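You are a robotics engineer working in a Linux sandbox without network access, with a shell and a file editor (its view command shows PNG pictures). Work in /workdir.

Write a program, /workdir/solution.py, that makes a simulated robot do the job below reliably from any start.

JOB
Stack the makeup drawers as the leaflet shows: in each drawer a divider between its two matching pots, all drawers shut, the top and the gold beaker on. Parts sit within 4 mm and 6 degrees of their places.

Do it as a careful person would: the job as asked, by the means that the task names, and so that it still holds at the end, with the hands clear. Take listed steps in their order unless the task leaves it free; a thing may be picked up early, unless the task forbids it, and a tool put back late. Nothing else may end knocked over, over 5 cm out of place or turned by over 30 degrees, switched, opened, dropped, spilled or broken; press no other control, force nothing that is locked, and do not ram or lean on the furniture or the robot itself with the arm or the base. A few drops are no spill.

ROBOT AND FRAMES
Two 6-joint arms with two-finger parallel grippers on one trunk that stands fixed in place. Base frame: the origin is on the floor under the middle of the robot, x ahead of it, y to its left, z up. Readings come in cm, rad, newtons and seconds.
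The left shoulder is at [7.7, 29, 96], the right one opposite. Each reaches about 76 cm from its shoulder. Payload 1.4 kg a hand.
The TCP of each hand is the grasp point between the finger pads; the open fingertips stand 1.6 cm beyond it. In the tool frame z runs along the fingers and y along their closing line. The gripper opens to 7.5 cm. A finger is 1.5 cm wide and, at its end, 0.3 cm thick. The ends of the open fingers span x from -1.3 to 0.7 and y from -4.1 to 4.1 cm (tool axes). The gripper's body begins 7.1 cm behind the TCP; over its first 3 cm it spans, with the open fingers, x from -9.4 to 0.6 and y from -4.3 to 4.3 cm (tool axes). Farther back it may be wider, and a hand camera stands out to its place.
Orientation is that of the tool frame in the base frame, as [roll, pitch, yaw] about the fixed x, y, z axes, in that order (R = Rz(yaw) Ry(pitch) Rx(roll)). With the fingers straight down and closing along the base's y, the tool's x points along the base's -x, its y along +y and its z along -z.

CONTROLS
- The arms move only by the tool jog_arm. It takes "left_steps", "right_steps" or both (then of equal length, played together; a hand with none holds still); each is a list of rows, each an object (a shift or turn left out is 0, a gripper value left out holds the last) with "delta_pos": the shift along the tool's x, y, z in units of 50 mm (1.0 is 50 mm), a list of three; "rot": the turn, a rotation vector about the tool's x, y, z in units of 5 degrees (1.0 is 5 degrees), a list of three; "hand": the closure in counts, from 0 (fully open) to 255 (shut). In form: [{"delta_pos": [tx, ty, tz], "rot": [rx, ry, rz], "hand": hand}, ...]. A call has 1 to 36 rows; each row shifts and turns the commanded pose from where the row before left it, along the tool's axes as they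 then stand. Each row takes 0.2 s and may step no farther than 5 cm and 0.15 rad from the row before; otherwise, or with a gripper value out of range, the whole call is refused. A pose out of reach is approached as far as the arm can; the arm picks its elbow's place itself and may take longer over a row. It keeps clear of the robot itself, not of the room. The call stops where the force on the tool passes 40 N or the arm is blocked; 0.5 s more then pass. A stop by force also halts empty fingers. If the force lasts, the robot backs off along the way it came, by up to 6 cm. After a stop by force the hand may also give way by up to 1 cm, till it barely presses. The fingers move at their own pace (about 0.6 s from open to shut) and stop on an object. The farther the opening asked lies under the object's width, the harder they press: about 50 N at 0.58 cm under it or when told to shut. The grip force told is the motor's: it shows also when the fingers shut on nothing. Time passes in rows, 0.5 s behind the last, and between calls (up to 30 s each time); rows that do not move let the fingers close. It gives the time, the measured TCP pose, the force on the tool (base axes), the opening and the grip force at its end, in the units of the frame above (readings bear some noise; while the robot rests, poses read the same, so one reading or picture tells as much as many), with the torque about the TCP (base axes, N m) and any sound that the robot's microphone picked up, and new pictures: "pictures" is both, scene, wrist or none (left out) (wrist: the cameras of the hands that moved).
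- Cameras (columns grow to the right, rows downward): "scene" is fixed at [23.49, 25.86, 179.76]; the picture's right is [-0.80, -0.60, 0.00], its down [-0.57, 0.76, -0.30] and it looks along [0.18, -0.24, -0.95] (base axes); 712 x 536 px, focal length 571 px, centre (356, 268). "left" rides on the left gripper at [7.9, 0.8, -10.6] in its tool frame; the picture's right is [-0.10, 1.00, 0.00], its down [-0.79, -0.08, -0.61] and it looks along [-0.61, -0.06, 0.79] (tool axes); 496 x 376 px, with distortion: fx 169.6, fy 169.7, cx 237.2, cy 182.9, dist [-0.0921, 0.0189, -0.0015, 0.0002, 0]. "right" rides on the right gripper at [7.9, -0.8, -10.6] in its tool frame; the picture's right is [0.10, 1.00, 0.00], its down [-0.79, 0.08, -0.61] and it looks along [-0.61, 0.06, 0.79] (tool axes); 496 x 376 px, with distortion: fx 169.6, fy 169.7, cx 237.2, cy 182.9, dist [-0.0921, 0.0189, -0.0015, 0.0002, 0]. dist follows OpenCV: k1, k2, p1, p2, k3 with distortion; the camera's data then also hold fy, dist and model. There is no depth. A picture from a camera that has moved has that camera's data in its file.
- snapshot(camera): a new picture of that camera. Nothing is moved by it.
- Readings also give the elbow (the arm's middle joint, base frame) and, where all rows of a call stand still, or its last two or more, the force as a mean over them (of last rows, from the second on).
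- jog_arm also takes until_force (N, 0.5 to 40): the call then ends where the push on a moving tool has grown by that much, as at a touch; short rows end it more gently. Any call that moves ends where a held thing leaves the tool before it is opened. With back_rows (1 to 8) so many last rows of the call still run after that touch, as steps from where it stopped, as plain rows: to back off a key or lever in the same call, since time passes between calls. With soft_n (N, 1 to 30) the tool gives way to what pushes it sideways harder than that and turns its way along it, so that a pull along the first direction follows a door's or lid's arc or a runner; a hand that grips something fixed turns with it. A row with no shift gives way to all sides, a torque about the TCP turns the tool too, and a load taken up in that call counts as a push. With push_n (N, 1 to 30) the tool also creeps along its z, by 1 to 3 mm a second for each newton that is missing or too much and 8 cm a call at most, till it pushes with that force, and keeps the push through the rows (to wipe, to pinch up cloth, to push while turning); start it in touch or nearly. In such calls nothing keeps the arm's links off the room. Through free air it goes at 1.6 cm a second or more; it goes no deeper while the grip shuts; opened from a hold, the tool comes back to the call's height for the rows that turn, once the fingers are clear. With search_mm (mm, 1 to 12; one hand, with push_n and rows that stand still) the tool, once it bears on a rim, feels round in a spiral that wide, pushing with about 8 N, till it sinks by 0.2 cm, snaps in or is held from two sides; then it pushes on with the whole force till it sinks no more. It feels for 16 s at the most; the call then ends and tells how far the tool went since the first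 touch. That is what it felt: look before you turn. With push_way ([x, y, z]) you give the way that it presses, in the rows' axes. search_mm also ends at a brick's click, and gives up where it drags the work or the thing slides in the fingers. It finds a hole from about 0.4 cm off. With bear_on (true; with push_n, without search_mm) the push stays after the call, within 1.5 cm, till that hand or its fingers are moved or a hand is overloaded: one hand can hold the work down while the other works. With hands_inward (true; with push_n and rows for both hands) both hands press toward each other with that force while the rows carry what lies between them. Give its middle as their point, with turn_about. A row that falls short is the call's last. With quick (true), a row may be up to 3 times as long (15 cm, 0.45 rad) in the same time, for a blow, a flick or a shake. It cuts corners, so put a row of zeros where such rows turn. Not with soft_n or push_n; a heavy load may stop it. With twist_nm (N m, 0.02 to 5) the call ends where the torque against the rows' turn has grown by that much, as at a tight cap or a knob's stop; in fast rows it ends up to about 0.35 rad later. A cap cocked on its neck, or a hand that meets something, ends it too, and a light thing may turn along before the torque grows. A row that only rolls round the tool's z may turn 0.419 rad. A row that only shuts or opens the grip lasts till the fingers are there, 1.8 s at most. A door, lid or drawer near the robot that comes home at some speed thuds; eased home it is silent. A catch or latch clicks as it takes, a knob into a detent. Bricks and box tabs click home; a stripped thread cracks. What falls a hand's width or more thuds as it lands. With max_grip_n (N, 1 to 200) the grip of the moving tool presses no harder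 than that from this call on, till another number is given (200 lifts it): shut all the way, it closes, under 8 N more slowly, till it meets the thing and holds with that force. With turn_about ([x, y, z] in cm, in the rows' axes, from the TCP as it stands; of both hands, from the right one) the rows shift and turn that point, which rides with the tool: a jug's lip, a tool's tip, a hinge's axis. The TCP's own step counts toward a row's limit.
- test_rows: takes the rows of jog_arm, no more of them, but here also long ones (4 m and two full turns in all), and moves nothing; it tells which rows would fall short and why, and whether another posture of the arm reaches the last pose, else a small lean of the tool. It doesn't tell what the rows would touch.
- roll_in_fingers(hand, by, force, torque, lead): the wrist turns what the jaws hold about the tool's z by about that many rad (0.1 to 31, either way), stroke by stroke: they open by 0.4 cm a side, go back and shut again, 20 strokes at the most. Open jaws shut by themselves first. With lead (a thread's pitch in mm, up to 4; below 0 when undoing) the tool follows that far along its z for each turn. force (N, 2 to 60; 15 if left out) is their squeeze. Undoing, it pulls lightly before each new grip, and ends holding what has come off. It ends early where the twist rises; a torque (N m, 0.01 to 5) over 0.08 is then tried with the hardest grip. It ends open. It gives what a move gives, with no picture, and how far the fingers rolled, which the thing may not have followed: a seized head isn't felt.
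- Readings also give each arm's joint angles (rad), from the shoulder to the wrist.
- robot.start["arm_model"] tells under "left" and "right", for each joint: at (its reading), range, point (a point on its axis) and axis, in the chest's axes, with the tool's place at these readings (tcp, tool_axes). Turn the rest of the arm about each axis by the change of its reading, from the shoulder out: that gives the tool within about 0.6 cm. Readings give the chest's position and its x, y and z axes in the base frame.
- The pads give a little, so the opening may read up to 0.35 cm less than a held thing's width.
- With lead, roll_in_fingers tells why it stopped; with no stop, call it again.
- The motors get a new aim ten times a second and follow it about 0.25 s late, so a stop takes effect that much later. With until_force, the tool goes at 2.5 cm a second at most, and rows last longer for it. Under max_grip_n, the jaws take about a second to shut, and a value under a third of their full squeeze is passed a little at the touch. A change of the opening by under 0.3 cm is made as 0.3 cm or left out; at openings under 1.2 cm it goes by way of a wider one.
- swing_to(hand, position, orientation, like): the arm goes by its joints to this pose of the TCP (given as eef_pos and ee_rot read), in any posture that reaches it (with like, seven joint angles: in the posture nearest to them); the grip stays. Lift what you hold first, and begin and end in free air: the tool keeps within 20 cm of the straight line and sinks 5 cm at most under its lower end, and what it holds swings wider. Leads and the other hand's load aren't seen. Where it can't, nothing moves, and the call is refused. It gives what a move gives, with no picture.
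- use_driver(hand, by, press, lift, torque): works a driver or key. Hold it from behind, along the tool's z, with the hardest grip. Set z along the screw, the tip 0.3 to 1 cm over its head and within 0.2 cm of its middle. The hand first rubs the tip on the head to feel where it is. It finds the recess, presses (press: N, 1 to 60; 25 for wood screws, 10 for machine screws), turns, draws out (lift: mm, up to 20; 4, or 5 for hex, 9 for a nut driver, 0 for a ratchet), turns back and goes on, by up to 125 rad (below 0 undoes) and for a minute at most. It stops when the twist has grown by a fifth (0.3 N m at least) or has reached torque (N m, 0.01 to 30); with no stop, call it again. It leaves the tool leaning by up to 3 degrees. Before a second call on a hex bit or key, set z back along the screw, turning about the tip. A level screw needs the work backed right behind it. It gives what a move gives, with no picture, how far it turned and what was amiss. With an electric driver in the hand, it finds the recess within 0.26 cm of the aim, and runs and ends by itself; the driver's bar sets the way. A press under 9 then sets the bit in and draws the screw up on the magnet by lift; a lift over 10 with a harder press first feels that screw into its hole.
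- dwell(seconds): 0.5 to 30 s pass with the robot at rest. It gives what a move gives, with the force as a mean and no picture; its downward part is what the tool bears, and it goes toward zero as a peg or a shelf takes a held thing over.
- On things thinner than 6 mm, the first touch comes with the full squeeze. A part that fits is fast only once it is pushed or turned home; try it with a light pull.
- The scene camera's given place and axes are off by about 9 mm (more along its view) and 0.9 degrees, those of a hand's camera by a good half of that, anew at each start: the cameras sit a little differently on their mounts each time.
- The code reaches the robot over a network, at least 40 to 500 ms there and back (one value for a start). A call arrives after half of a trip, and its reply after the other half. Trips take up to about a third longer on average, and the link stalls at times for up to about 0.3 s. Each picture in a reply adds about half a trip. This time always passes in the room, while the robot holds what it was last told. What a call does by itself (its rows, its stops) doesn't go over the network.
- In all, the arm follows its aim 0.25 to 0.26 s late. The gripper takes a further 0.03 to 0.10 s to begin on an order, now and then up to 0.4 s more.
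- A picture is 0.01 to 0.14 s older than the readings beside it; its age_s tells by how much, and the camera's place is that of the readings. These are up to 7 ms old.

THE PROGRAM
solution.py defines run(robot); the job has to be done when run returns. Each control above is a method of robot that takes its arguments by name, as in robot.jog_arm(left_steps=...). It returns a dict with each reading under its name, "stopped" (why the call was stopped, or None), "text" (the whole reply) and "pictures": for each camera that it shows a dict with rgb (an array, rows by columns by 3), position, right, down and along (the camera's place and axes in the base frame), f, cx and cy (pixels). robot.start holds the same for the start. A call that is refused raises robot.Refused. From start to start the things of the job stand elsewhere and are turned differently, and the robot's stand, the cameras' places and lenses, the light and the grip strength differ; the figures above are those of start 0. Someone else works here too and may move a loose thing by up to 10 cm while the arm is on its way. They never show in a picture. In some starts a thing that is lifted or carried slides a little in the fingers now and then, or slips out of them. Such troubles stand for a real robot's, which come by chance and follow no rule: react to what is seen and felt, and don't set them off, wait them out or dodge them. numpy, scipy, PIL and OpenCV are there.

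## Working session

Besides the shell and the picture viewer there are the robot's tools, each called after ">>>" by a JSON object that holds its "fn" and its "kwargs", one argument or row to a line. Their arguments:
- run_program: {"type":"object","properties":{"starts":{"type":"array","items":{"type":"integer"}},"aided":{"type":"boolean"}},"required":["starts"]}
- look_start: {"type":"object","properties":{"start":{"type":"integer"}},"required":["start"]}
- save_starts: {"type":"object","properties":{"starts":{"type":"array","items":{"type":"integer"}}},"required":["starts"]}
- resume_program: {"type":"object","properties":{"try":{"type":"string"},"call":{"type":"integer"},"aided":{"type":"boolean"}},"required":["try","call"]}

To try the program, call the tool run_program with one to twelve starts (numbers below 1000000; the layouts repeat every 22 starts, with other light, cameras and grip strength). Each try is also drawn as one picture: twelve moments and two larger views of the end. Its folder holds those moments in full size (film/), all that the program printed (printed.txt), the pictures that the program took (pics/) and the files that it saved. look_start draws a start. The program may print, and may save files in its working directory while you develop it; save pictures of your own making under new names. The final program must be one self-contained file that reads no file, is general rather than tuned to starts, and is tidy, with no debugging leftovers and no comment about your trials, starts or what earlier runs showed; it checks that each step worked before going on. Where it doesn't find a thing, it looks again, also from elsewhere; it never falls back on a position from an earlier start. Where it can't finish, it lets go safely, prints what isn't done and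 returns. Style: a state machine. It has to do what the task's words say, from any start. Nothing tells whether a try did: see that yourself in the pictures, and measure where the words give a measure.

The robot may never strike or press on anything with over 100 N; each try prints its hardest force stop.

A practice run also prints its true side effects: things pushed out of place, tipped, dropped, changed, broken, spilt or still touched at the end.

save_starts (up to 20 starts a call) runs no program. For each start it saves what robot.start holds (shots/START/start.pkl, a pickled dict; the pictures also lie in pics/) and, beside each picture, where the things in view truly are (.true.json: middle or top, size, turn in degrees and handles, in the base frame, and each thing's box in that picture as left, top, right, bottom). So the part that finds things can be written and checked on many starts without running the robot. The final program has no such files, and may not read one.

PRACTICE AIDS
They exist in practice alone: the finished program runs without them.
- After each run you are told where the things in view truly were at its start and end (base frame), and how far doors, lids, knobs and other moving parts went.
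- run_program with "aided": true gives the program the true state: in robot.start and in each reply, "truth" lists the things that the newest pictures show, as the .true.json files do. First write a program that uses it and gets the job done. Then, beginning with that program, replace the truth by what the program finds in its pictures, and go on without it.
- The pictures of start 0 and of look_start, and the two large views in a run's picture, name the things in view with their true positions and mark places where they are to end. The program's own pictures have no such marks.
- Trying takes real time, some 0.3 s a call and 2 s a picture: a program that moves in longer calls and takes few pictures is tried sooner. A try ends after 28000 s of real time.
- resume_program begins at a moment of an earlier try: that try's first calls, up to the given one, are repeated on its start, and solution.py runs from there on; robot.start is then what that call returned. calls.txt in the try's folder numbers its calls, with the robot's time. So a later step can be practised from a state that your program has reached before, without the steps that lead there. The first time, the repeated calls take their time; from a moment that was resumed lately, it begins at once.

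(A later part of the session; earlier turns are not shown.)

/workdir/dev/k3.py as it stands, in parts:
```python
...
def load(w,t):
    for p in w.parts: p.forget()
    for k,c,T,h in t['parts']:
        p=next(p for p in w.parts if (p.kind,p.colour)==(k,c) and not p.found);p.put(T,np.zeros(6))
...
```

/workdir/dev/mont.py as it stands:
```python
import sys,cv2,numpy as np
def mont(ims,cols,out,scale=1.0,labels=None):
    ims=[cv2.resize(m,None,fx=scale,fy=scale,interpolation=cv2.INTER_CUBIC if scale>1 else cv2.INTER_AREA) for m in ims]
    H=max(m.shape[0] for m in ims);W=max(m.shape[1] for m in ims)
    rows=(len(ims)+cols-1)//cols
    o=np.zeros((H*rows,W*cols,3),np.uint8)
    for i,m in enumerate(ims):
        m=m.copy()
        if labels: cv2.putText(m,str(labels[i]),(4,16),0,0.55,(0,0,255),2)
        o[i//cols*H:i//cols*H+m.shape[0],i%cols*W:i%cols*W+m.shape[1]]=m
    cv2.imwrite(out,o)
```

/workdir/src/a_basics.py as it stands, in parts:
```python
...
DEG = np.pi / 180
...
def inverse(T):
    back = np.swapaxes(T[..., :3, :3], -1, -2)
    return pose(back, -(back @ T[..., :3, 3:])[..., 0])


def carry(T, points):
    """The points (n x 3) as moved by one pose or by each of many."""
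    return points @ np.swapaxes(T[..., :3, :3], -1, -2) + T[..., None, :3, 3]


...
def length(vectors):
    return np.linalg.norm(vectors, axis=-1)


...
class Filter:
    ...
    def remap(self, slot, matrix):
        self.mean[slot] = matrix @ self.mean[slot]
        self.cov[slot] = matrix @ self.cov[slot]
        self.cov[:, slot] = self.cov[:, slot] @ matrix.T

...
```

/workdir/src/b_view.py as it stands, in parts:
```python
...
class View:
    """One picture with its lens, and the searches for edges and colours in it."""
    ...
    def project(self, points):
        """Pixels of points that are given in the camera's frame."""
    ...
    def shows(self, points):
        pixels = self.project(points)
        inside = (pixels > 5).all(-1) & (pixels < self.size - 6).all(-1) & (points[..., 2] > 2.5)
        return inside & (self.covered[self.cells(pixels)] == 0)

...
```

```bash
cd /workdir && cat src/f_job.py
```

```text
# ---------------------------------------------------------------------------------- the job

MOST_SETBACKS = 12
MOST_MISSES = 5
LOOKOUTS = ((36, 32, 93, 0), (44, 12, 92, -25), (50, 30, 91, 0), (30, 8, 93, -50), (40, 46, 92, 20))


def looking_from(arm, x, y, z, yaw, tilt=12):
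    """A tool pose on the arm's own side of the table, given as for the left arm."""
    side = np.sign(arm.linkage.foot[1])
    return pose(spin(Z, side * yaw * DEG) @ spin(Y, -tilt * DEG) @ FINGERS_DOWN, (x, side * y, z))


def misplacement(part, place):
    """How far the corners of a part's foot are beside their places, and how high above them."""
    foot = part.shape.foot * (0.5 if part.shape.turns > 2 else 1)
    offsets = carry(inverse(place) @ part.pose, foot) - foot
    return length(offsets[:, :2]).max(), offsets[:, 2]


class Job:
    """The state machine. Each state is a method that returns the next one."""

    def __init__(self, robot):
        self.robot, self.world, self.steps = robot, World(robot), leaflet()
        self.planner = Planner(self.world, self.steps)
        self.step = self.plan = self.busy = self.empty_sag = None
        self.setbacks = self.misses = 0
        self.giving_up = False

    def run(self, state):
        while state:
            try:
                state = state()
            except (Stopped, self.robot.Refused):
                state = self.recover

    # Moves that end with a look

    def watch(self, arm, goals, **options):
        reply = arm.follow(goals, look=True, **options)
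        if arm.held and not self.gripping():
            raise Stopped('the hand is empty')
        return self.world.look(arm, reply)

    def travel(self, arm, goal, **options):
        if self.busy not in (None, arm):
            self.park(self.busy)
        self.busy = arm
        return self.watch(arm, self.planner.path(arm, goal), learn=0.7, **options)

    def adjust(self, arm, goal, step=1.0, **options):
        if length(to_twist(inverse(arm.tool) @ goal) / spread(12, 35)) > 1:
            raise Stopped('too far for a straight move')
        return self.watch(arm, line(arm.tool, goal, step, 0.05 * step), **options)

    def rise(self, arm, height, **options):
        """Lifts the tool by this height, or by as much of it as the arm can reach."""
        goals = raised(arm.tool, np.linspace(0, height, 11))
        return self.adjust(arm, goals[max(np.sum(arm.angles_for(goals)[1] > 0) - 1, 0)], step=0.5, **options)

    def gripping(self):
        return max(self.plan.width - 0.45, 0.1) < self.plan.arm.opening < self.plan.width + 0.3

    def park(self, arm, **options):
        reply = arm.follow(self.planner.path(arm, looking_from(arm, 20, 37, 96, 25), 4), learn=0.7, **options)
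        self.busy = None
        return reply

    # Searching

    def doubtful(self):
        """The loose parts that no near picture has shown clearly."""
        return [part for part in self.world.parts if part.merit < CLEAR_MATCH and not part.holder
                and part not in [step.part for step in self.steps if step.done]]

    def search_scene(self):
        if self.busy:
            self.park(self.busy)
        view = View(self.robot.snapshot(camera='scene')['pictures']['scene'])
        if self.world.mat_rays is None:
            self.world.find_mat(view)
        for part in self.doubtful():
            self.world.search(view, self.world.scene_camera, part)

    def search_in(self, arm, view, wanted=()):
        for part in self.doubtful():
            self.world.search(view, arm.camera, part, anywhere=part in wanted)

    def search_table(self, wanted):
        """Looks from more and more places until the wanted parts have been seen clearly."""
        self.search_scene()
        for lookouts, anywhere in ((LOOKOUTS[:2], ()), (LOOKOUTS[2:], wanted)):
            for arm, lookout in itertools.product(self.world.arms, lookouts):
                if set(wanted) & set(self.doubtful()):
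                    view, _ = self.travel(arm, looking_from(arm, *lookout), opening=FULL_OPENING)
                    self.search_in(arm, view, anywhere)

    def sight_part(self, move, goal, **options):
        """Moves, and finds the planned part anew. Tells whether it is where it was thought to be."""
        arm, part = self.plan.arm, self.plan.part
        expected, part.merit = part.pose, 0.0
        view, _ = move(arm, goal, **options)
        self.search_in(arm, view, [part])
        return part.found and part.merit > GOOD_MATCH and length(to_twist(inverse(expected) @ part.pose)
                                                                 / spread(1.5, 10 * part.shape.turns)) < 1

    # Where the part is to go

    @property
    def onto_mat(self):
        return self.plan.spot is not None or not self.step.support

    def target(self):
        return self.planner.goal(self.step) if self.plan.spot is None else self.plan.spot

    def tool_for(self, offset):
        """The tool pose that holds the part at an offset from its target."""
        return self.target() @ offset @ inverse(self.plan.part.relative)

    def misplacement(self, offset=np.eye(4)):
        return misplacement(self.plan.part, self.target() @ offset)

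    def sink(self, offsets, circle, pace):
        """Lowers the part through offsets from its target, circling a little so that it finds its way in."""
        way = [raised(offsets[0], (inverse(self.target()) @ self.plan.part.pose - offsets[0])[2, 3])]
        for offset in offsets:
            way += line(way[-1], offset, pace, pace / 4)
        rows = np.arange(len(way))
        radii, angles = circle * np.minimum(np.minimum(rows, rows[::-1]) / 2, 1), rows * np.pi / 3 + self.misses
        twists = radii[:, None] * np.c_[np.cos(angles), np.sin(angles), np.zeros((len(rows), 3)), np.sin(0.6 * angles)]
        twists *= (1, 0.3 if self.step.kind == 'divider' else 1, 0, 0, 0, 0.06)
        self.watch(self.plan.arm, self.tool_for(np.array(way) @ from_twist(twists))[1:], learn=0)
        return self.misplacement()[1].max()

    # States

    def survey(self):
        for arm in self.world.arms:
            self.world.find_fingers(arm, self.robot.start)
            self.world.find_fingers(arm, self.park(arm, opening=FULL_OPENING, look=True))
        self.search_table(self.world.parts)
        return self.next_step if self.world.base.found and self.planner.choose_site() else self.give_up

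    def next_step(self):
        self.step = next((step for step in self.steps if not step.done), None)
        self.setbacks = 0
        if not self.step:
            return self.finish
        if self.step.kind in ('frame', 'top'):
            drawer = [step for step in self.steps if step.done and step.kind == 'drawer'][-1]
            if misplacement(drawer.part, self.planner.goal(drawer))[0] > drawer.leeway + 0.1:
                self.step, drawer.done = drawer, False
        return self.choose_grip

    def candidates(self):
        taken = [step.part for step in self.steps if step.done]
        return [self.step.part] if self.step.part else [part for part in self.world.parts
                                                        if part.name == self.step.name and part not in taken]

    def choose_grip(self):
        if self.setbacks > MOST_SETBACKS:
            return self.give_up
        if not self.step.support and self.setbacks and self.world.base.found:
            self.planner.choose_site()
        parts = [part for part in self.candidates() if part.found]
        self.plan = self.planner.transfer(self.step, parts) if parts else None
        if not self.plan:
            return self.find_again
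        self.plan.part.relabel(self.plan.relabel)
        return self.approach

    def find_again(self):
        self.setbacks += 3
        for part in self.candidates():
            part.forget()
        self.search_table(self.candidates())
        return self.choose_grip

    def approach(self):
        arm, part, grip = self.plan.arm, self.plan.part, self.plan.grip
        part.doubt(spread((0.3, 0.3, 0), np.array([0, 0, 2])))
        there = self.sight_part(self.travel, raised(part.pose @ grip, PICK_LIFT),
                                opening=self.planner.opening(part, self.plan.width))
        for attempt in range(4):
            if not there:
                self.setbacks += 0.5
                return self.choose_grip if part.merit > GOOD_MATCH else self.find_again
            above = raised(part.pose @ grip, 3.4)
            if attempt and length(to_twist(inverse(above) @ arm.tool) / spread((0.3, 0.25, 0.6), 2.5)) < 1:
                break
            there = self.sight_part(self.adjust, above)
        return self.grasp if there else self.recover

    def grasp(self):
        arm, part, grip = self.plan.arm, self.plan.part, self.plan.grip
        for _ in range(3):
            _, merits = self.adjust(arm, part.pose @ grip, step=0.6, learn=0.15)
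            error = to_twist(inverse(arm.tool) @ part.pose @ grip)
            if merits.get(part) is not None and merits[part] < GOOD_MATCH or length(error / spread(1.5, 15)) > 1:
                return self.recover
            if length(error / spread((0.3, 0.2, 0.3), 2.5)) < 1:
                break
        else:
            return self.recover
        arm.grip(0, max_grip_n=self.plan.squeeze)
        if not self.gripping():
            arm.grip(self.planner.opening(part, self.plan.width))
            return self.recover
        # The pads centre the part between them, and leave its place along them as it is.
        error = to_twist(inverse(arm.tool) @ part.pose @ grip)
        part.put(arm.tool @ from_twist(error * (1, 0, 1, 0, 1, 0)) @ inverse(grip), np.zeros(6), arm)
        part.doubt(spread((0.1, 0.07, 0.1), 1), grip)
        arm.held, self.step.part, self.empty_sag, self.misses = part, part, arm.sag, 0
        beside, heights = self.misplacement()
        if self.step.kind == 'drawer' and not self.onto_mat and beside < 4 and heights.max() < 0.4:
            return self.slide_shut
        self.rise(arm, 3.5, learn=0.85)
        return self.bring

    def bring(self):
        arm = self.plan.arm
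        if self.onto_mat:
            self.travel(arm, self.tool_for(shift(z=2)))
            return self.stand_on_mat
        if not self.planner.can_seat(arm, self.step):
            return self.set_aside
        support = self.step.support.part
        self.world.base.doubt(spread((0.1, 0.1, 0), np.array([0, 0, 0.5])))
        support.doubt(spread((0.02, 0.06, 0), np.array([0, 0, 0.2])))
        _, merits = self.travel(arm, self.tool_for(raised(self.step.lead_in, self.step.hover)))
        return self.line_up if (merits.get(support) or 0) > GOOD_MATCH else self.find_tower

    def set_aside(self):
        """Takes the load to a free spot on the mat, where it can be gripped anew."""
        self.setbacks += 2
        self.plan.spot = self.planner.spot_for_load(self.plan.arm)
        return self.let_go if self.plan.spot is None else self.bring

    def find_tower(self):
        arm, base = self.plan.arm, self.world.base
        self.setbacks += 2
        if self.setbacks > MOST_SETBACKS:
            return self.give_up
        base.doubt(spread((0.7, 0.7, 0), np.array([0, 0, 4])))
        view, merits = self.rise(arm, 5)
        if (merits.get(self.step.support.part) or 0) < SURE_MATCH:
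            base.merit = 0.0
            self.world.search(view, arm.camera, base)
        return self.bring

    def stand_on_mat(self):
        self.adjust(self.plan.arm, self.tool_for(shift(z=0.9)), step=0.5)
        self.sink([shift(z=-0.6)], 0, 0.15)
        return self.release

    def lead_in(self):
        """How the part is held as it meets its seat. A divider's length is seen poorly, so retries vary it."""
        return shift(y=(0, -0.25, 0.2)[self.misses % 3] * (self.step.kind == 'divider')) @ self.step.lead_in

    def line_up(self):
        above = raised(self.lead_in(), self.step.mouth + 0.55)
        for attempt in range(5):
            if not self.planner.can_seat(self.plan.arm, self.step):
                self.rise(self.plan.arm, 2)
                return self.set_aside
            self.adjust(self.plan.arm, self.tool_for(above), step=0.5)
            beside, heights = self.misplacement(above)
            if beside < 0.12 + 0.02 * attempt and np.abs(heights).max() < 0.35:
                break
        return self.enter

    def enter(self):
        step, height = self.step, max(self.step.mouth - 1.3, -0.4)
        way = [raised(self.lead_in(), height)]
        if step.kind == 'divider':
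            # The low end slides up to the drawer's back wall, which then guides the other end in.
            inside = raised(self.lead_in(), step.mouth - 0.5)
            way = [inside, shift(y=0.35) @ inside, shift(0, 0.12, step.mouth - 0.7), shift(z=height)]
        reached = self.sink(way, 0.1 + 0.025 * self.misses, 0.09)
        return self.seat if reached < max(height + 0.65, 0.35) else self.back_out

    def seat(self):
        offset = self.step.lead_in if self.step.kind == 'drawer' else np.eye(4)
        for press in (0.3, 0.8, 1.5):
            if self.misplacement()[1].max() < 0.2:
                break
            self.sink([raised(offset, -press)], 0.08 * press, 0.25)
        if self.misplacement()[1].max() > 0.3:
            return self.back_out
        return self.slide_shut if self.step.kind == 'drawer' else self.release

    def slide_shut(self):
        for press in (0.15, 0.35):
            self.adjust(self.plan.arm, self.tool_for(shift(0, press, -0.05)), step=0.15, learn=0)
            if (inverse(self.target()) @ self.plan.part.pose)[1, 3] > -0.1:
                break
        return self.release

    def back_out(self):
        self.misses += 1
        self.rise(self.plan.arm, self.step.mouth + 1.0 - self.misplacement()[1].min(), learn=0)
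        return self.line_up if self.misses < MOST_MISSES else self.set_aside

    def release(self):
        arm, part = self.plan.arm, self.plan.part
        resting = part.pose
        arm.held, arm.sag = None, self.empty_sag
        part.put(resting, spread(0.12, 1.2), None if self.onto_mat else self.world.base)
        arm.grip(self.plan.width + 1.1)
        part.merit = 0.0
        self.rise(arm, 4, learn=0.7)
        return self.finish if self.giving_up else self.check

    def check(self):
        step, part = self.step, self.plan.part
        if part.merit < SURE_MATCH:
            part.doubt(spread(0.5, 4))
            self.rise(self.plan.arm, 2)
        if part.merit < GOOD_MATCH:
            return self.find_again
        beside, heights = self.misplacement()
        if self.plan.spot is not None or step.support and (beside > step.leeway or np.abs(heights).max() > 0.35):
            self.setbacks += 1
            return self.choose_grip
        if step.support:
            part.put(self.target(), spread((0.05, 0.05, 0.02), np.array([0.1, 0.1, 0.3])), self.world.base)
        step.done = True
        return self.next_step

    def recover(self):
        """Backs off after a stop or a failed grip, and goes on from what the hand still holds."""
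        arm = self.busy
        self.setbacks += 1
        if arm and arm.held and not self.gripping():
            return self.find_dropped
        if self.setbacks > MOST_SETBACKS + 4:
            return self.let_go if arm and arm.held else self.report
        if arm:
            self.rise(arm, 4, learn=0)
        if self.giving_up or self.setbacks > MOST_SETBACKS:
            return self.give_up
        return self.bring if arm and arm.held else self.choose_grip if self.step else self.survey

    def find_dropped(self):
        arm, part = self.plan.arm, self.plan.part
        arm.held, arm.sag = None, self.empty_sag
        part.forget()
        view, _ = self.rise(arm, 5, opening=self.plan.width + 1.1)
        if not self.onto_mat:
            merit, T = self.world.best_match(view, arm.camera()[0], part, [self.target()])
            if merit > SURE_MATCH:
                part.put(T, spread(0.12, 1.2), self.world.base)
                return self.check
        self.search_in(arm, view, [part])
        return self.choose_grip

    def give_up(self):
        self.giving_up = True
        return self.set_aside if self.busy and self.busy.held else self.finish

    def let_go(self):
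        """The last resort: lowers the load until it is borne, and opens the hand."""
        arm, self.giving_up = self.plan.arm, True
        part, arm.held = arm.held, None
        try:
            arm.play(line(arm.aim, raised(arm.aim, MAT_TOP - 1 - part.pose[2, 3]), 0.5), until_force=6)
        except Stopped:
            pass
        part.forget()
        arm.grip(self.plan.width + 1.1)
        self.rise(arm, 5)
        return self.finish

    def finish(self):
        if self.busy:
            self.park(self.busy)
        return self.report

    def report(self):
        undone = [str(step) for step in self.steps if not step.done]
        if undone:
            print('Not done:', undone[0])


def run(robot):
    job = Job(robot)
    job.run(job.survey)
```

```bash
cd /workdir; cat dev/harness.py dev/build.sh dev/ed.py dev/k3.py dev/show.py dev/digest.py dev/l.sh; ls runs | tail -20; nproc
```

```text
# ======== development only
import pickle, traceback, os, time as _time
np.set_printoptions(precision=2, suppress=True, linewidth=220)
class Rec:
    def __init__(s, robot): s.r = robot; s.start = robot.start; s.Refused = robot.Refused; s.n = 0; s.pics = 0; s.last = robot.start; s.calls = []
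    def __getattr__(s, name):
        if name.startswith('__'): raise AttributeError(name)
        def call(**k):
            r = getattr(s.r, name)(**k); s.n += 1; s.last = r
            s.calls.append((s.n, name, k, {a: b for a, b in r.items() if a not in ('pictures', 'text', 'truth')}))
            if r.get('stopped'): LOG('   STOPPED', r['stopped'])
            if r.get('sound') or 'sound' in r.get('text', '') or 'heard' in r.get('text', ''): LOG('   SOUND', [l for l in r['text'].split('\n') if 'sound' in l or 'heard' in l])
            return r
        return call
_out = None; JOB = None; REC = None; TRACE = []
def LOG(*a): print(*a, file=_out, flush=True)
def _truth(reply):
    H = dict(base=3.3, frame=2.7, top=1.9, drawer=1.8, divider=1.55, pot=1.35, beaker=3.5); o = []
    for t in reply.get('truth', []):
        k = t['name'].split()[-1]
        if k in H: o.append((k, pose(spin(Z, t['yaw'] * DEG), t['centre']) @ shift(0, .8 * (k == 'drawer'), -H[k]), t['tilt']))
    return o
def _snap(tag, view, eye, reply, cam):
    cv2.imwrite(f'v{REC.n:04d}.jpg', reply['pictures'][cam]['rgb'][..., ::-1], [1, 97])
    TRACE.append(dict(n=REC.n, tag=tag, eye=eye, pic={k: v for k, v in reply['pictures'][cam].items() if k != 'rgb'}, covered=np.packbits(view.covered), truth=reply.get('truth'),
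                      parts=[(p.kind, p.colour, p.pose, isinstance(p.holder, Arm)) for p in JOB.world.known()]))
_look = World.look
def look(self, arm, reply):
    view, m = _look(self, arm, reply); j = JOB; s = f" #{REC.n} {STATE[:7]} {arm.side[0]} w{arm.opening:.2f} Fz{reply[arm.side + '_contact_force'][2]:.0f} off{arm.reading[2, 3] - arm.aim[2, 3]:.1f}"
    f = lambda T: '%.1f %.1f %.1f/%.1f %.1f %.1f' % (*to_twist(T)[:3] * 10, *to_twist(T)[3:] / DEG)
    try:
        p = j.plan.part
        if STATE in ('approach', 'grasp') and not arm.held: s += ' T@g ' + f(inverse(p.pose) @ arm.tool @ inverse(j.plan.grip) if 0 else inverse(p.pose @ shift(*j.plan.grip[:3, 3])) @ arm.tool @ inverse(pose(j.plan.grip[:3, :3])))
        elif STATE not in ('survey', 'find_again', 'find_dropped'):
            s += ' P@g ' + f(inverse(j.target()) @ p.pose)
            if arm.held and STATE in ('grasp', 'bring', 'back_out', 'recover'): s += ' hand ' + f(p.relative @ j.plan.grip)
            tr = _truth(reply)
            if tr and j.step.support and j.plan.spot is None:
                near = lambda q: min([t for t in tr if t[0] == q.kind], key=lambda t: length(t[1][:3, 3] - q.pose[:3, 3] - ZOFF[0]))
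                a, b = near(p), near(j.step.support.part); ZOFF[0] = b[1][:3, 3] - j.step.support.part.pose[:3, 3]; E = inverse(b[1] @ j.step.seat) @ a[1]
                s += ' TRUE %.1f %.1f %.1f' % tuple(E[:3, 3] * 10) + f" {yaw_of(E) / DEG:.0f} t{a[2]}"
    except Exception: pass
    LOG(s, '|', ' '.join(f'{q.kind[:2]}{"*" * (j.plan is not None and q is j.plan.part)}{x * 100:.0f}' for q, x in m.items() if x is not None and (STATE == 'survey' or x < .35 or j.plan and q is j.plan.part or j.step and j.step.support and q is j.step.support.part)))
    _snap(STATE, view, arm.camera()[0], reply, arm.side)
    return view, m
World.look = look; ZOFF = [np.zeros(3)]
_init = Stopped.__init__
Stopped.__init__ = lambda s, *a: (_init(s, *a), LOG('   RAISED', str(a[0])[:40]))[0]
def _save(name, state):
    JOB.robot = JOB.world.robot = None
    for a in JOB.world.arms: a.robot = None
    pickle.dump((JOB, state, REC.n), open(name, 'wb')); _attach()
def _attach():
    JOB.robot = JOB.world.robot = REC
    for a in JOB.world.arms: a.robot = REC
def run(robot):
    global _out, JOB, REC, STATE
    _out = open('log.txt', 'w'); REC = Rec(robot)
    import sys, types
    mod = sys.modules.setdefault('sol', types.ModuleType('sol'))
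    for k, v in list(globals().items()):
        if isinstance(v, type) and v.__module__ == Job.__module__ and v is not Job: v.__module__ = 'sol'; setattr(mod, k, v)
    Job.__module__ = 'sol'; mod.Job = Job
    if RESUME:
        JOB, name, REC.n = pickle.load(open(RESUME, 'rb')); _attach(); state = getattr(JOB, name)
        for p in JOB.world.parts: p.shape = SHAPES[p.kind.replace('rack', 'bare rack')]
        for a, b in zip(JOB.steps, leaflet()): a.seat, a.mouth, a.in_tower, a.lead_in, a.leeway = b.seat, b.mouth, b.in_tower, b.lead_in, b.leeway
        JOB.planner.seat_costs = {s: JOB.planner.seat_cost(s) for s in JOB.steps}
    else:
        JOB = Job(REC); state = JOB.survey
    def traced(name, method):
        def wrapper(self):
            global STATE
            STATE = name
            if name == 'next_step':
                done = sum(s.done for s in self.steps); _save(f'state{done:02d}_{REC.n}.pkl', name)
                if done >= STOP_AFTER: raise KeyboardInterrupt
            extra = ''
            if name == 'approach':
                p = self.plan; extra = f"{self.step} {p.arm.side} at {p.part.pose[:3, 3]} yaw {yaw_of(p.part.pose) / DEG:.0f} grip {p.grip[:3, 3]} tilt {tilt_of(p.grip @ pose(FINGERS_DOWN)) / DEG:.0f} cost {p.cost:.1f} spot {None if p.spot is None else (p.spot[:2, 3], round(yaw_of(p.spot) / DEG))}"
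            if extra or name in ('recover', 'give_up', 'find_again', 'finish', 'find_dropped', 'find_tower', 'set_aside', 'let_go'): LOG(name.upper(), extra)
            return method(self)
        return wrapper
    names = list(vars(Job)); helpers = ('target', 'tool_for', 'misplacement', 'candidates', 'lead_in')
    import inspect
    for name in names[names.index('survey'):]:
        m = vars(Job)[name]
        if inspect.isfunction(m) and name not in helpers and m.__code__.co_argcount == 1: setattr(Job, name, traced(name, m))
    state = getattr(JOB, state.__name__); t0 = _time.process_time()
    try: JOB.run(state)
    except KeyboardInterrupt: pass
    except Exception: LOG(traceback.format_exc()); print('CRASH', traceback.format_exc()[-300:])
    LOG('end cpu', round(_time.process_time() - t0), 'site', JOB.planner.site is not None and (JOB.planner.site[:2, 3], round(yaw_of(JOB.planner.site) / DEG)))
    pickle.dump((TRACE, REC.calls), open('trace.pkl', 'wb'))
#!/bin/bash
# build.sh            -> final program;  build.sh dev [stop_after] [state.pkl] -> with the logging harness
cd /workdir; cat src/*.py > solution.py
if [ "$1" = dev ]; then cat dev/harness.py >> solution.py; echo "STOP_AFTER = ${2:-99}; RESUME = '${3}'" >> solution.py; fi
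python -c "import solution"
def sub(p,*pairs):
    p='/workdir/src/'+p+'.py' if '/' not in p else p
    s=open(p).read()
    for a,b in zip(pairs[::2],pairs[1::2]):
        assert a in s,(p,a)
        s=s.replace(a,b)
    open(p,'w').write(s)
def cut(p,a,b,new):
    p='/workdir/src/'+p+'.py'
    s=open(p).read();i=s.index(a);j=s.index(b,i) if b else len(s)
    open(p,'w').write(s[:i]+new+s[j:])
exec(open('/workdir/dev/lib.py').read())
class R: start=pickle.load(open('/workdir/shots/0/start.pkl','rb'))
w=World(R);res={}
def load(w,t):
    for p in w.parts: p.forget()
    for k,c,T,h in t['parts']:
        p=next(p for p in w.parts if (p.kind,p.colour)==(k,c) and not p.found);p.put(T,np.zeros(6))
if __name__=='__main__':
  for run in sorted(glob.glob('/workdir/runs/01[12]*')):
    TR=pickle.load(open(run+'/trace.pkl','rb'))[0]
    for t in TR:
        if not t['truth'] or t['tag'] not in('survey','approach'): continue
        load(w,t);v=None;eye=t['eye']
        for p in w.known():
            tp=[x for x in truth_parts(t['truth']) if x[0]==p.kind];T=p.pose
            if p.kind not in('top','frame','base') or T[2,3]>75.5 or not tp or length(T[:3,3]-eye[:3,3])>30 or (p.kind=='base' and t['n']>22): continue
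            k,n,G,tl=min(tp,key=lambda x:length(x[2][:3,3]-T[:3,3]))
            if length(G[:3,3]-T[:3,3])>4: continue
            ok=G[:3,0]@T[:3,0]>0
            if v is None: v=View(dict(t['pic'],rgb=cv2.imread(f"{run}/v{t['n']:04d}.jpg")[...,::-1]));v.covered=np.unpackbits(t['covered']).reshape(v.covered.shape)
            m=[w.fit(v,eye,p,T@pose(spin(Z,np.pi*(e==ok))),np.diag(spread(.1,1)**2)) for e in (0,1)]
            if None not in m: res.setdefault(p.kind,[]).append((m[0][2],m[0][2]-m[1][2],ok,length(T[:3,3]-eye[:3,3])))
  for k,a in res.items(): a=np.array(a);print(k,len(a),a[:,2].mean(),np.percentile(a[:,:2],[0,2,10,50,90],axis=0).T)
# show.py run n [n...] [crop x0,y0,x1,y1] [z3] [raw] : overlay of the tracked parts
exec(open('/workdir/dev/lib.py').read())
def frame(run, TR, n, z=2, crop=None, raw=False):
    t = [t for t in TR if t['n'] == n][-1]; bgr = cv2.imread(f'{run}/v{n:04d}.jpg'); view = View(dict(t['pic'], rgb=bgr[..., ::-1]))
    im = cv2.resize(bgr, None, fx=z, fy=z, interpolation=cv2.INTER_CUBIC); eye = t['eye']
    for kind, col, T, held in ([] if raw else t['parts']):
        S = SHAPES[kind.replace('rack','bare rack')]; P = carry(inverse(eye) @ T, S.points); s = view.shows(P) & ~S.hides(S.points, (inverse(T) @ eye)[:3, 3], -0.02)
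        for k2, _, T2, _ in t['parts']:
            if T2 is not T: s &= ~SHAPES[k2.replace('rack','bare rack')].hides(carry(inverse(T2) @ T, S.points), (inverse(T2) @ eye)[:3, 3], 0.03)
        for u in view.project(P[s]): cv2.circle(im, tuple(np.round((u + .5) * z - .5).astype(int).tolist()), 1, (0, 0, 255) if held else (0, 255, 0), -1)
    if crop: im = im[int(crop[1] * z):int(crop[3] * z), int(crop[0] * z):int(crop[2] * z)]
    cv2.putText(im, str(n), (4, 16), 0, .55, (255, 255, 0), 2); return im
if __name__ == '__main__':
    a = sys.argv[1:]; run = glob.glob(f'/workdir/runs/{a[0]}')[0]; TR = pickle.load(open(run + '/trace.pkl', 'rb'))[0]
    z = ([float(x[1:]) for x in a if x[0] == 'z'] + [1])[0]; crop = ([list(map(int, x.split(','))) for x in a if ',' in x] + [None])[0]
    ims = [frame(run, TR, int(n), z, crop, 'raw' in a) for n in a[1:] if n.isdigit()]
    cols = max(1, min(len(ims), 1500 // max(i.shape[1] for i in ims))); H = max(i.shape[0] for i in ims); W = max(i.shape[1] for i in ims)
    out = np.zeros((H * -(-len(ims) // cols), W * cols, 3), np.uint8)
    for i, im in enumerate(ims): out[i // cols * H:i // cols * H + im.shape[0], i % cols * W:i % cols * W + im.shape[1]] = im
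    cv2.imwrite('/workdir/tmp/s.png', out)
# one line per step of each log
import sys,glob,re
for f in sorted(sum([glob.glob(f'/workdir/runs/{a}/log.txt') for a in sys.argv[1:]],[])):
    out=[];last=None;L=open(f).read().split('\n')
    for l in L:
        w=l.split()
        if not w: continue
        if w[0]=='APPROACH':
            k=w[2][:3]+w[4]+w[6][0].upper()+('(spot)' if 'spot None' not in l else '');out.append(('\n   ' if w[2] in('frame','top') and last!=w[2] else ' ')+k+':');last=w[2]
        elif w[0][0]=='#':
            s=w[1];out.append(dict(survey='v',approac='a',grasp='g',bring='b',stand_o='m',line_up='l',enter='e',seat='s',back_ou='X',release='r',slide_s='p',check='c').get(s,'?'))
            m=re.search(r'TRUE (\S+) (\S+) (\S+) (\S+) t(\d+)',l)
            if s=='release' and m and (max(abs(float(m[1])),abs(float(m[2])))>3.1 or abs(float(m[3]))>2.5 or int(m[5])>1): out.append(f'<{m[1]},{m[2]},{m[3]},t{m[5]}>')
        elif w[0] in('STOPPED','SOUND','RAISED'): out.append(f'[{l.strip()[:110]}]')
        elif w[0].isupper(): out.append(f' {w[0]} ')
        elif w[0]=='end': out.append(' '+l[4:].replace('array',''))
        elif 'Error' in w[0]: out.append(l)
    print(f.split('/')[-2],''.join(out))
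#!/bin/bash
# l.sh RUN first last : log lines of these calls, shortened
awk -v a=$2 -v b=$3 '{ if ($1 ~ /^#/) n=substr($1,2)+0; if (n>=a && n<=b) print }' /workdir/runs/$1/log.txt | sed -E 's/ w[0-9.]+ / /; s/ +/ /g; s/(\.[0-9])[0-9]/\1/g' | cut -c1-${4:-135}
011_start110
011_start129
012_start111
012_start112
012_start113
012_start114
012_start115
012_start129
013_start111
013_start112
013_start113
013_start114
013_start115
013_start116
013_start117
013_start118
013_start119
013_start120
013_start121
013_start129
2
```

```bash
cd /workdir && cat dev/lib.py; python dev/digest.py '013_start121' '013_start129' | cut -c1-900; grep -n "pot" runs/013_start129/log.txt | head -8
```

```text
import glob,pickle,sys,os,json,time
for _f in sorted(glob.glob('/workdir/src/*.py')): exec(compile(open(_f).read(),_f,'exec'))
sys.path.insert(0,'/workdir/dev')
from mont import mont
np.set_printoptions(precision=2,suppress=True,linewidth=220)
def truth_parts(things):
    out=[]
    for t in things:
        k=t['name'].split()[-1];c=t['centre']
        if k not in SHAPES: continue
        out.append((k,t['name'],pose(spin(Z,t['yaw']*DEG),c)@shift(0,.8 if k=='drawer' else 0,-t['size'][2]/2 if 0 else -dict(base=3.3,frame=2.7,top=1.9,drawer=1.8,divider=1.55,pot=1.35,beaker=3.5,rack=.6)[k]),t['tilt']))
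    return out
def draw(w,view,eye,z=2,parts=None):
    im=cv2.resize(np.clip(view.image,0,255).astype(np.uint8)[...,::-1],None,fx=z,fy=z,interpolation=cv2.INTER_CUBIC)
    c=cv2.resize(view.covered,None,fx=z,fy=z,interpolation=0);im[cv2.morphologyEx(c,cv2.MORPH_GRADIENT,np.ones((2,2)))>0]=(255,0,255)
    for p in parts or w.known():
        s=w.in_sight(view,eye,p,p.pose,p.shape.points)
        for u in view.project(carry(inverse(eye)@p.pose,p.shape.points[s])): cv2.circle(im,tuple(np.round((u+.5)*z-.5).astype(int).tolist()),1,(0,0,255) if isinstance(p.holder,Arm) else (0,255,0),-1)
    return im
def rigid(A,B):
    a,b=A.mean(0),B.mean(0);H=(A-a)[:,:2].T@(B-b)[:,:2];th=np.arctan2(H[0,1]-H[1,0],H[0,0]+H[1,1]);R=spin(Z,th);return pose(R,b-R@a)
def versus(w,tp):
    P=[p for p in w.known() if any(k==p.kind for k,*_ in tp)];Ts=[min([T for k,n,T,t in tp if k==p.kind],key=lambda T:length(T[:3,3]-p.pose[:3,3])) for p in P]
    G=rigid(np.array([p.pose[:3,3] for p in P]),np.array([T[:3,3] for T in Ts]));out={}
    for p,T in zip(P,Ts):
        M=G@p.pose;per=2*np.pi/p.shape.turns;out[p]=np.r_[M[:3,3]-T[:3,3],0 if p.kind=='pot' else ((yaw_of(M)-yaw_of(T)+per/2)%per-per/2)/DEG]
    return out
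013_start121 vvvvvvvvvv bas0L:aaggbmmr dra2L:aaggbllleXlleXlespr div2R:aagggblesr pot2L:aaggblesr pot2R:aaggblllllesr
   fra6L:aaggbleXller dra6L:aaggblessspr dra6L:aaggblesspr dra6L:aagpr dra6L:aaggblespr dra6L:aagpr dra6L:aagpr dra6L:aaggblllessspr dra6L:aagpr div7R:aaggbleXleXlesr pot7R:aaggg RECOVER ? pot7R:aaggg RECOVER ? pot7R:aaggg RECOVER ? pot7R:aaggblesssXlesssXl SET_ASIDE bmmr pot7L:aa[RAISED too far for a straight move] RECOVER ? pot7L:aaggg RECOVER ? pot7L:aag RECOVER ? pot7R:aaggblesr pot7R:aaggbllllesr
   fra10L:aaggblller dra11L:aaaggblllespr div11R:aaggbllesr pot11L:aaggblesr pot11R:aaggblllesr
   top15L:aaggbller bea16R:aaaggbler FINISH  cpu 117 site (([42.,  8.]), -105)
013_start129 vvvvvvvvvv bas0L:aaggbmmr dra2L:aaggblesppr dra2R:aagpr div2R:aaggblesr pot2R:aaggbllesr pot2R:aaggblesr
   fra6L:aagggblleXlleXlleXller dra6L:aaggblllespr div7R:aaggblesr pot7R:aaggblesr pot7R:aaggbllesssXl SET_ASIDE bmmr pot7R:aaggblesr
   fra10R:aagggblller dra11L:aaggbllespr div11R:aaggblesr pot11R:aaggblesr pot11R:aaggblllesr<0.2,3.4,0.7,t0>
   top15L:aaggbller bea16R:aaggbllleXlleXleXlleXler FINISH  cpu 85 site (([42., -2.]), -105)
11:APPROACH wood base at 0 cm left at [51.19  0.71 74.82] yaw -6 grip [-0.68  3.95  4.51] tilt 19 cost 0.2 spot None
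20:APPROACH yellow drawer at 2 cm left at [51.84 33.45 74.8 ] yaw -91 grip [ 1.85 -3.75  2.92] tilt 10 cost 0.4 spot None
32:APPROACH yellow drawer at 2 cm right at [41.99 -1.76 76.67] yaw -106 grip [-1.85 -3.75  2.92] tilt 10 cost 0.1 spot None
38:APPROACH white divider at 2 cm right at [ 54.46 -19.2   75.19] yaw -92 grip [ 0.   -0.68  3.01] tilt 19 cost 0.1 spot None
48:APPROACH yellow pot at 2 cm right at [ 38.47 -17.83  74.82] yaw -165 grip [0.68 0.   2.61] tilt 19 cost 0.4 spot None
59:APPROACH yellow pot at 2 cm right at [ 46.91 -24.64  74.8 ] yaw -180 grip [0.58 0.   2.71] tilt 10 cost 0.3 spot None
69:APPROACH wood frame at 6 cm left at [64.14 15.63 74.82] yaw -92 grip [-6.5  -1.04  3.21] tilt 28 cost 1.4 spot None
92:APPROACH blue drawer at 6 cm left at [52.46 15.93 74.85] yaw -91 grip [ 1.85 -3.75  2.92] tilt 10 cost 0.2 spot None
```

```bash
cd /workdir && dev/l.sh 013_start129 42 60 150; python dev/show.py 013_start129 44 45 46 47 48 49 50 51 130,90,350,290 z2 raw
```

```text
 #42 approac r Fz0 off-0.5 T@g 2.4 -1.7 51.6/0.1 -0.3 -0.0 | ba56 dr*61
 #43 approac r Fz2 off0.3 T@g -0.3 -0.9 36.5/0.2 0.2 0.0 | ba51 dr*62
 #44 grasp r Fz-0 off0.1 T@g 1.1 -0.8 -2.2/-0.3 -0.5 -0.1 | ba59 dr*52
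 #46 slide_s r Fz-0 off-0.3 P@g -0.4 -0.2 0.5/0.1 -0.2 0.2 TRUE -0.3 0.8 0.5 1 t0 | ba63 dr*60
 #48 release r Fz-0 off-0.4 P@g -0.2 -0.3 0.3/-0.4 -0.2 0.1 TRUE -0.3 0.8 0.5 1 t0 | ba55 dr*61
APPROACH white divider at 2 cm right at [ 54.4 -19.2 75.1] yaw -92 grip [ 0. -0.6 3.0] tilt 19 cost 0.1 spot None
 #49 approac r Fz-1 off-0.2 T@g -2.4 -1.9 55.9/-0.4 0.1 -0.1 | di*56
 #50 approac r Fz0 off0.3 T@g -0.5 -0.2 34.0/-0.2 -0.1 -0.1 | di*50
 #51 grasp r Fz0 off0.4 T@g -0.4 0.5 1.2/0.1 0.1 0.3 | di*39
 #53 grasp r Fz-2 off-0.7 P@g 134.9 166.6 14.6/0.5 -0.0 15.0 hand 0.1 -0.2 0.4/0.2 -0.4 -0.1 TRUE 136.1 164.1 15.7 15 t0 | di*48
 #54 bring r Fz-0 off-0.2 P@g -3.0 -3.0 66.1/-3.6 0.4 0.6 hand 0.0 -0.1 0.5/0.2 -0.7 -0.3 TRUE -3.5 -2.7 66.7 0 t5 | dr67 di*41
 #55 line_up r Fz-0 off0.3 P@g -0.2 -2.1 42.1/-3.6 0.1 -0.1 TRUE -0.3 -2.9 42.7 0 t5 | dr69 di*46
 #56 enter r Fz-1 off0.1 P@g -0.1 0.4 18.0/-0.2 -0.3 0.3 TRUE -0.1 0.2 18.7 0 t1 | dr64 di*35
 #57 seat r Fz3 off0.7 P@g 0.3 1.1 0.4/0.1 -0.2 0.2 TRUE -0.1 0.2 1.7 0 t1 | dr68 ra33
 #59 release r Fz-1 off-0.6 P@g 0.0 1.0 0.4/0.2 0.1 -0.0 TRUE -0.1 0.2 0.7 0 t0 | dr66 di*50
APPROACH yellow pot at 2 cm right at [ 38.4 -17.8 74.8] yaw -165 grip [0.6 0. 2.6] tilt 19 cost 0.4 spot None
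 #60 approac r Fz0 off-0.2 T@g -2.4 0.1 56.4/0.3 0.2 -0.2 | po*66 dr51 di15 di24Traceback (most recent call last):
  File "/workdir/dev/show.py", line 16, in <module>
    ims = [frame(run, TR, int(n), z, crop, 'raw' in a) for n in a[1:] if n.isdigit()]
           ~~~~~^^^^^^^^^^^^^^^^^^^^^^^^^^^^^^^^^^^^^^
  File "/workdir/dev/show.py", line 4, in frame
    t = [t for t in TR if t['n'] == n][-1]; bgr = cv2.imread(f'{run}/v{n:04d}.jpg'); view = View(dict(t['pic'], rgb=bgr[..., ::-1]))
        ~~~~~~~~~~~~~~~~~~~~~~~~~~~~~~^^^^
IndexError: list index out of range
```

View /workdir/tmp/s.png

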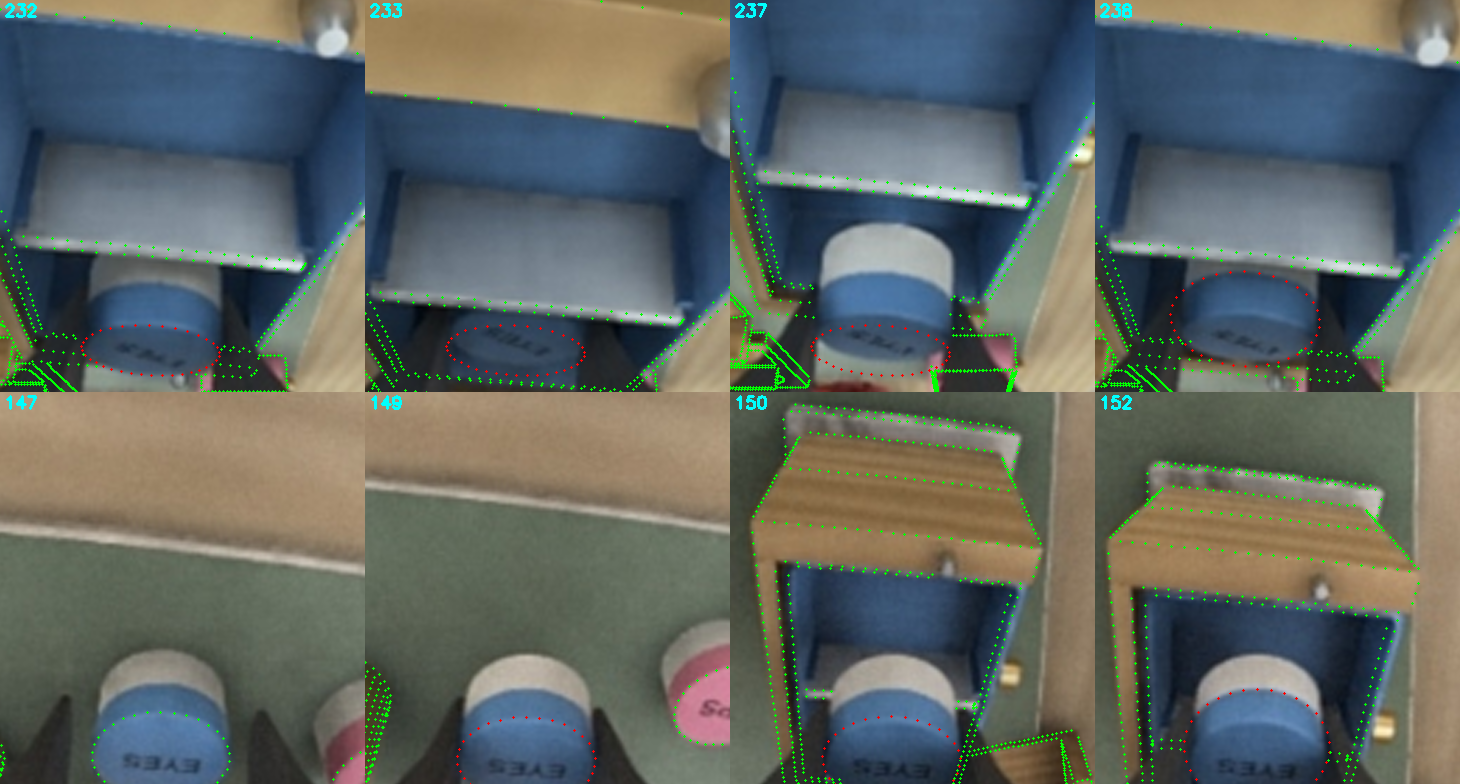

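```bash
cd /workdir && cat > dev/p1.py <<'EOF'
exec(open('/workdir/dev/lib.py').read())
def views(pattern, tags):
    for run in sorted(glob.glob('/workdir/runs/'+pattern)):
        TR=pickle.load(open(run+'/trace.pkl','rb'))[0]
        for t in TR:
            if t['tag'] in tags: yield run,t
def view_of(run,t):
    v=View(dict(t['pic'],rgb=cv2.imread(f"{run}/v{t['n']:04d}.jpg")[...,::-1]));v.covered=np.unpackbits(t['covered']).reshape(v.covered.shape);return v
if __name__=='__main__':
    rs=np.arange(1.6,2.1,.02);zs=np.arange(-.3,3,.04);acc=np.zeros((len(zs),len(rs)));N=0;fl=np.zeros((len(zs),len(rs)))
    for run,t in views('013*',('grasp','approach')):
        eye=t['eye']
        for k,c,T,h in t['parts']:
            if k!='pot' or h or T[2,3]>75.2 or length(T[:3,3]-eye[:3,3])>21: continue
            e=(inverse(T)@eye)[:3,3];el=np.arctan2(e[2]-1.3,length(e[:2]))
            if el>70*DEG: continue
            v=view_of(run,t);rel=inverse(eye)@T
            if not v.shows(carry(rel,np.array([[0,0,1.]]))).all(): continue
            g=np.log(v.image+12);gx,gy=cv2.Sobel(g,cv2.CV_32F,1,0),cv2.Sobel(g,cv2.CV_32F,0,1);m=np.sqrt((gx**2+gy**2).sum(2))
            a0=np.arctan2(e[1],e[0]);A=a0+np.linspace(-1.2,1.2,25)
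            P=np.stack(np.broadcast_arrays(rs[None,:,None]*np.cos(A),rs[None,:,None]*np.sin(A),zs[:,None,None]),-1)
            u=v.project(carry(rel,P.reshape(-1,3))).astype(np.float32).reshape(len(zs)*len(rs),-1,2)
            acc+=cv2.remap(m,u,None,cv2.INTER_LINEAR).mean(1).reshape(acc.shape);N+=1
            d=np.arccos(1.9/length(e[:2]));A=a0+np.array([-d,d])
            P=np.stack(np.broadcast_arrays(rs[None,:,None]*np.cos(A),rs[None,:,None]*np.sin(A),zs[:,None,None]),-1)
            u=v.project(carry(rel,P.reshape(-1,3))).astype(np.float32).reshape(len(zs)*len(rs),-1,2)
            fl+=cv2.remap(m,u,None,cv2.INTER_LINEAR).mean(1).reshape(acc.shape)
    print(N);acc/=N;fl/=N
    for lo,hi in((-.3,.6),(.9,2.1),(2.2,3)):
        s=(zs>=lo)&(zs<hi);i,j=np.unravel_index(acc[s].argmax(),acc[s].shape);print('ring z',zs[s][i].round(2),'r',rs[j].round(2),acc[s].max().round(2),'| at r1.9: z',zs[s][acc[s][:,15].argmax()].round(2),'at r1.8',zs[s][acc[s][:,10].argmax()].round(2))
    print('flank r by z',[(round(z,1),round(rs[fl[i].argmax()],2)) for i,z in enumerate(zs) if i%6==0])
EOF
python dev/p1.py
```

```text
509
ring z 0.18 r 1.92 2.19 | at r1.9: z 0.14 at r1.8 -0.06
ring z 1.62 r 1.96 1.75 | at r1.9: z 1.54 at r1.8 1.42
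ring z 2.7 r 1.94 1.79 | at r1.9: z 2.66 at r1.8 2.5
flank r by z [(np.float64(-0.3), np.float64(1.9)), (np.float64(-0.1), np.float64(1.92)), (np.float64(0.2), np.float64(1.92)), (np.float64(0.4), np.float64(1.92)), (np.float64(0.7), np.float64(1.94)), (np.float64(0.9), np.float64(1.94)), (np.float64(1.1), np.float64(1.94)), (np.float64(1.4), np.float64(1.94)), (np.float64(1.6), np.float64(1.94)), (np.float64(1.9), np.float64(1.94)), (np.float64(2.1), np.float64(1.94)), (np.float64(2.3), np.float64(1.92)), (np.float64(2.6), np.float64(1.92)), (np.float64(2.8), np.float64(1.92))]
```

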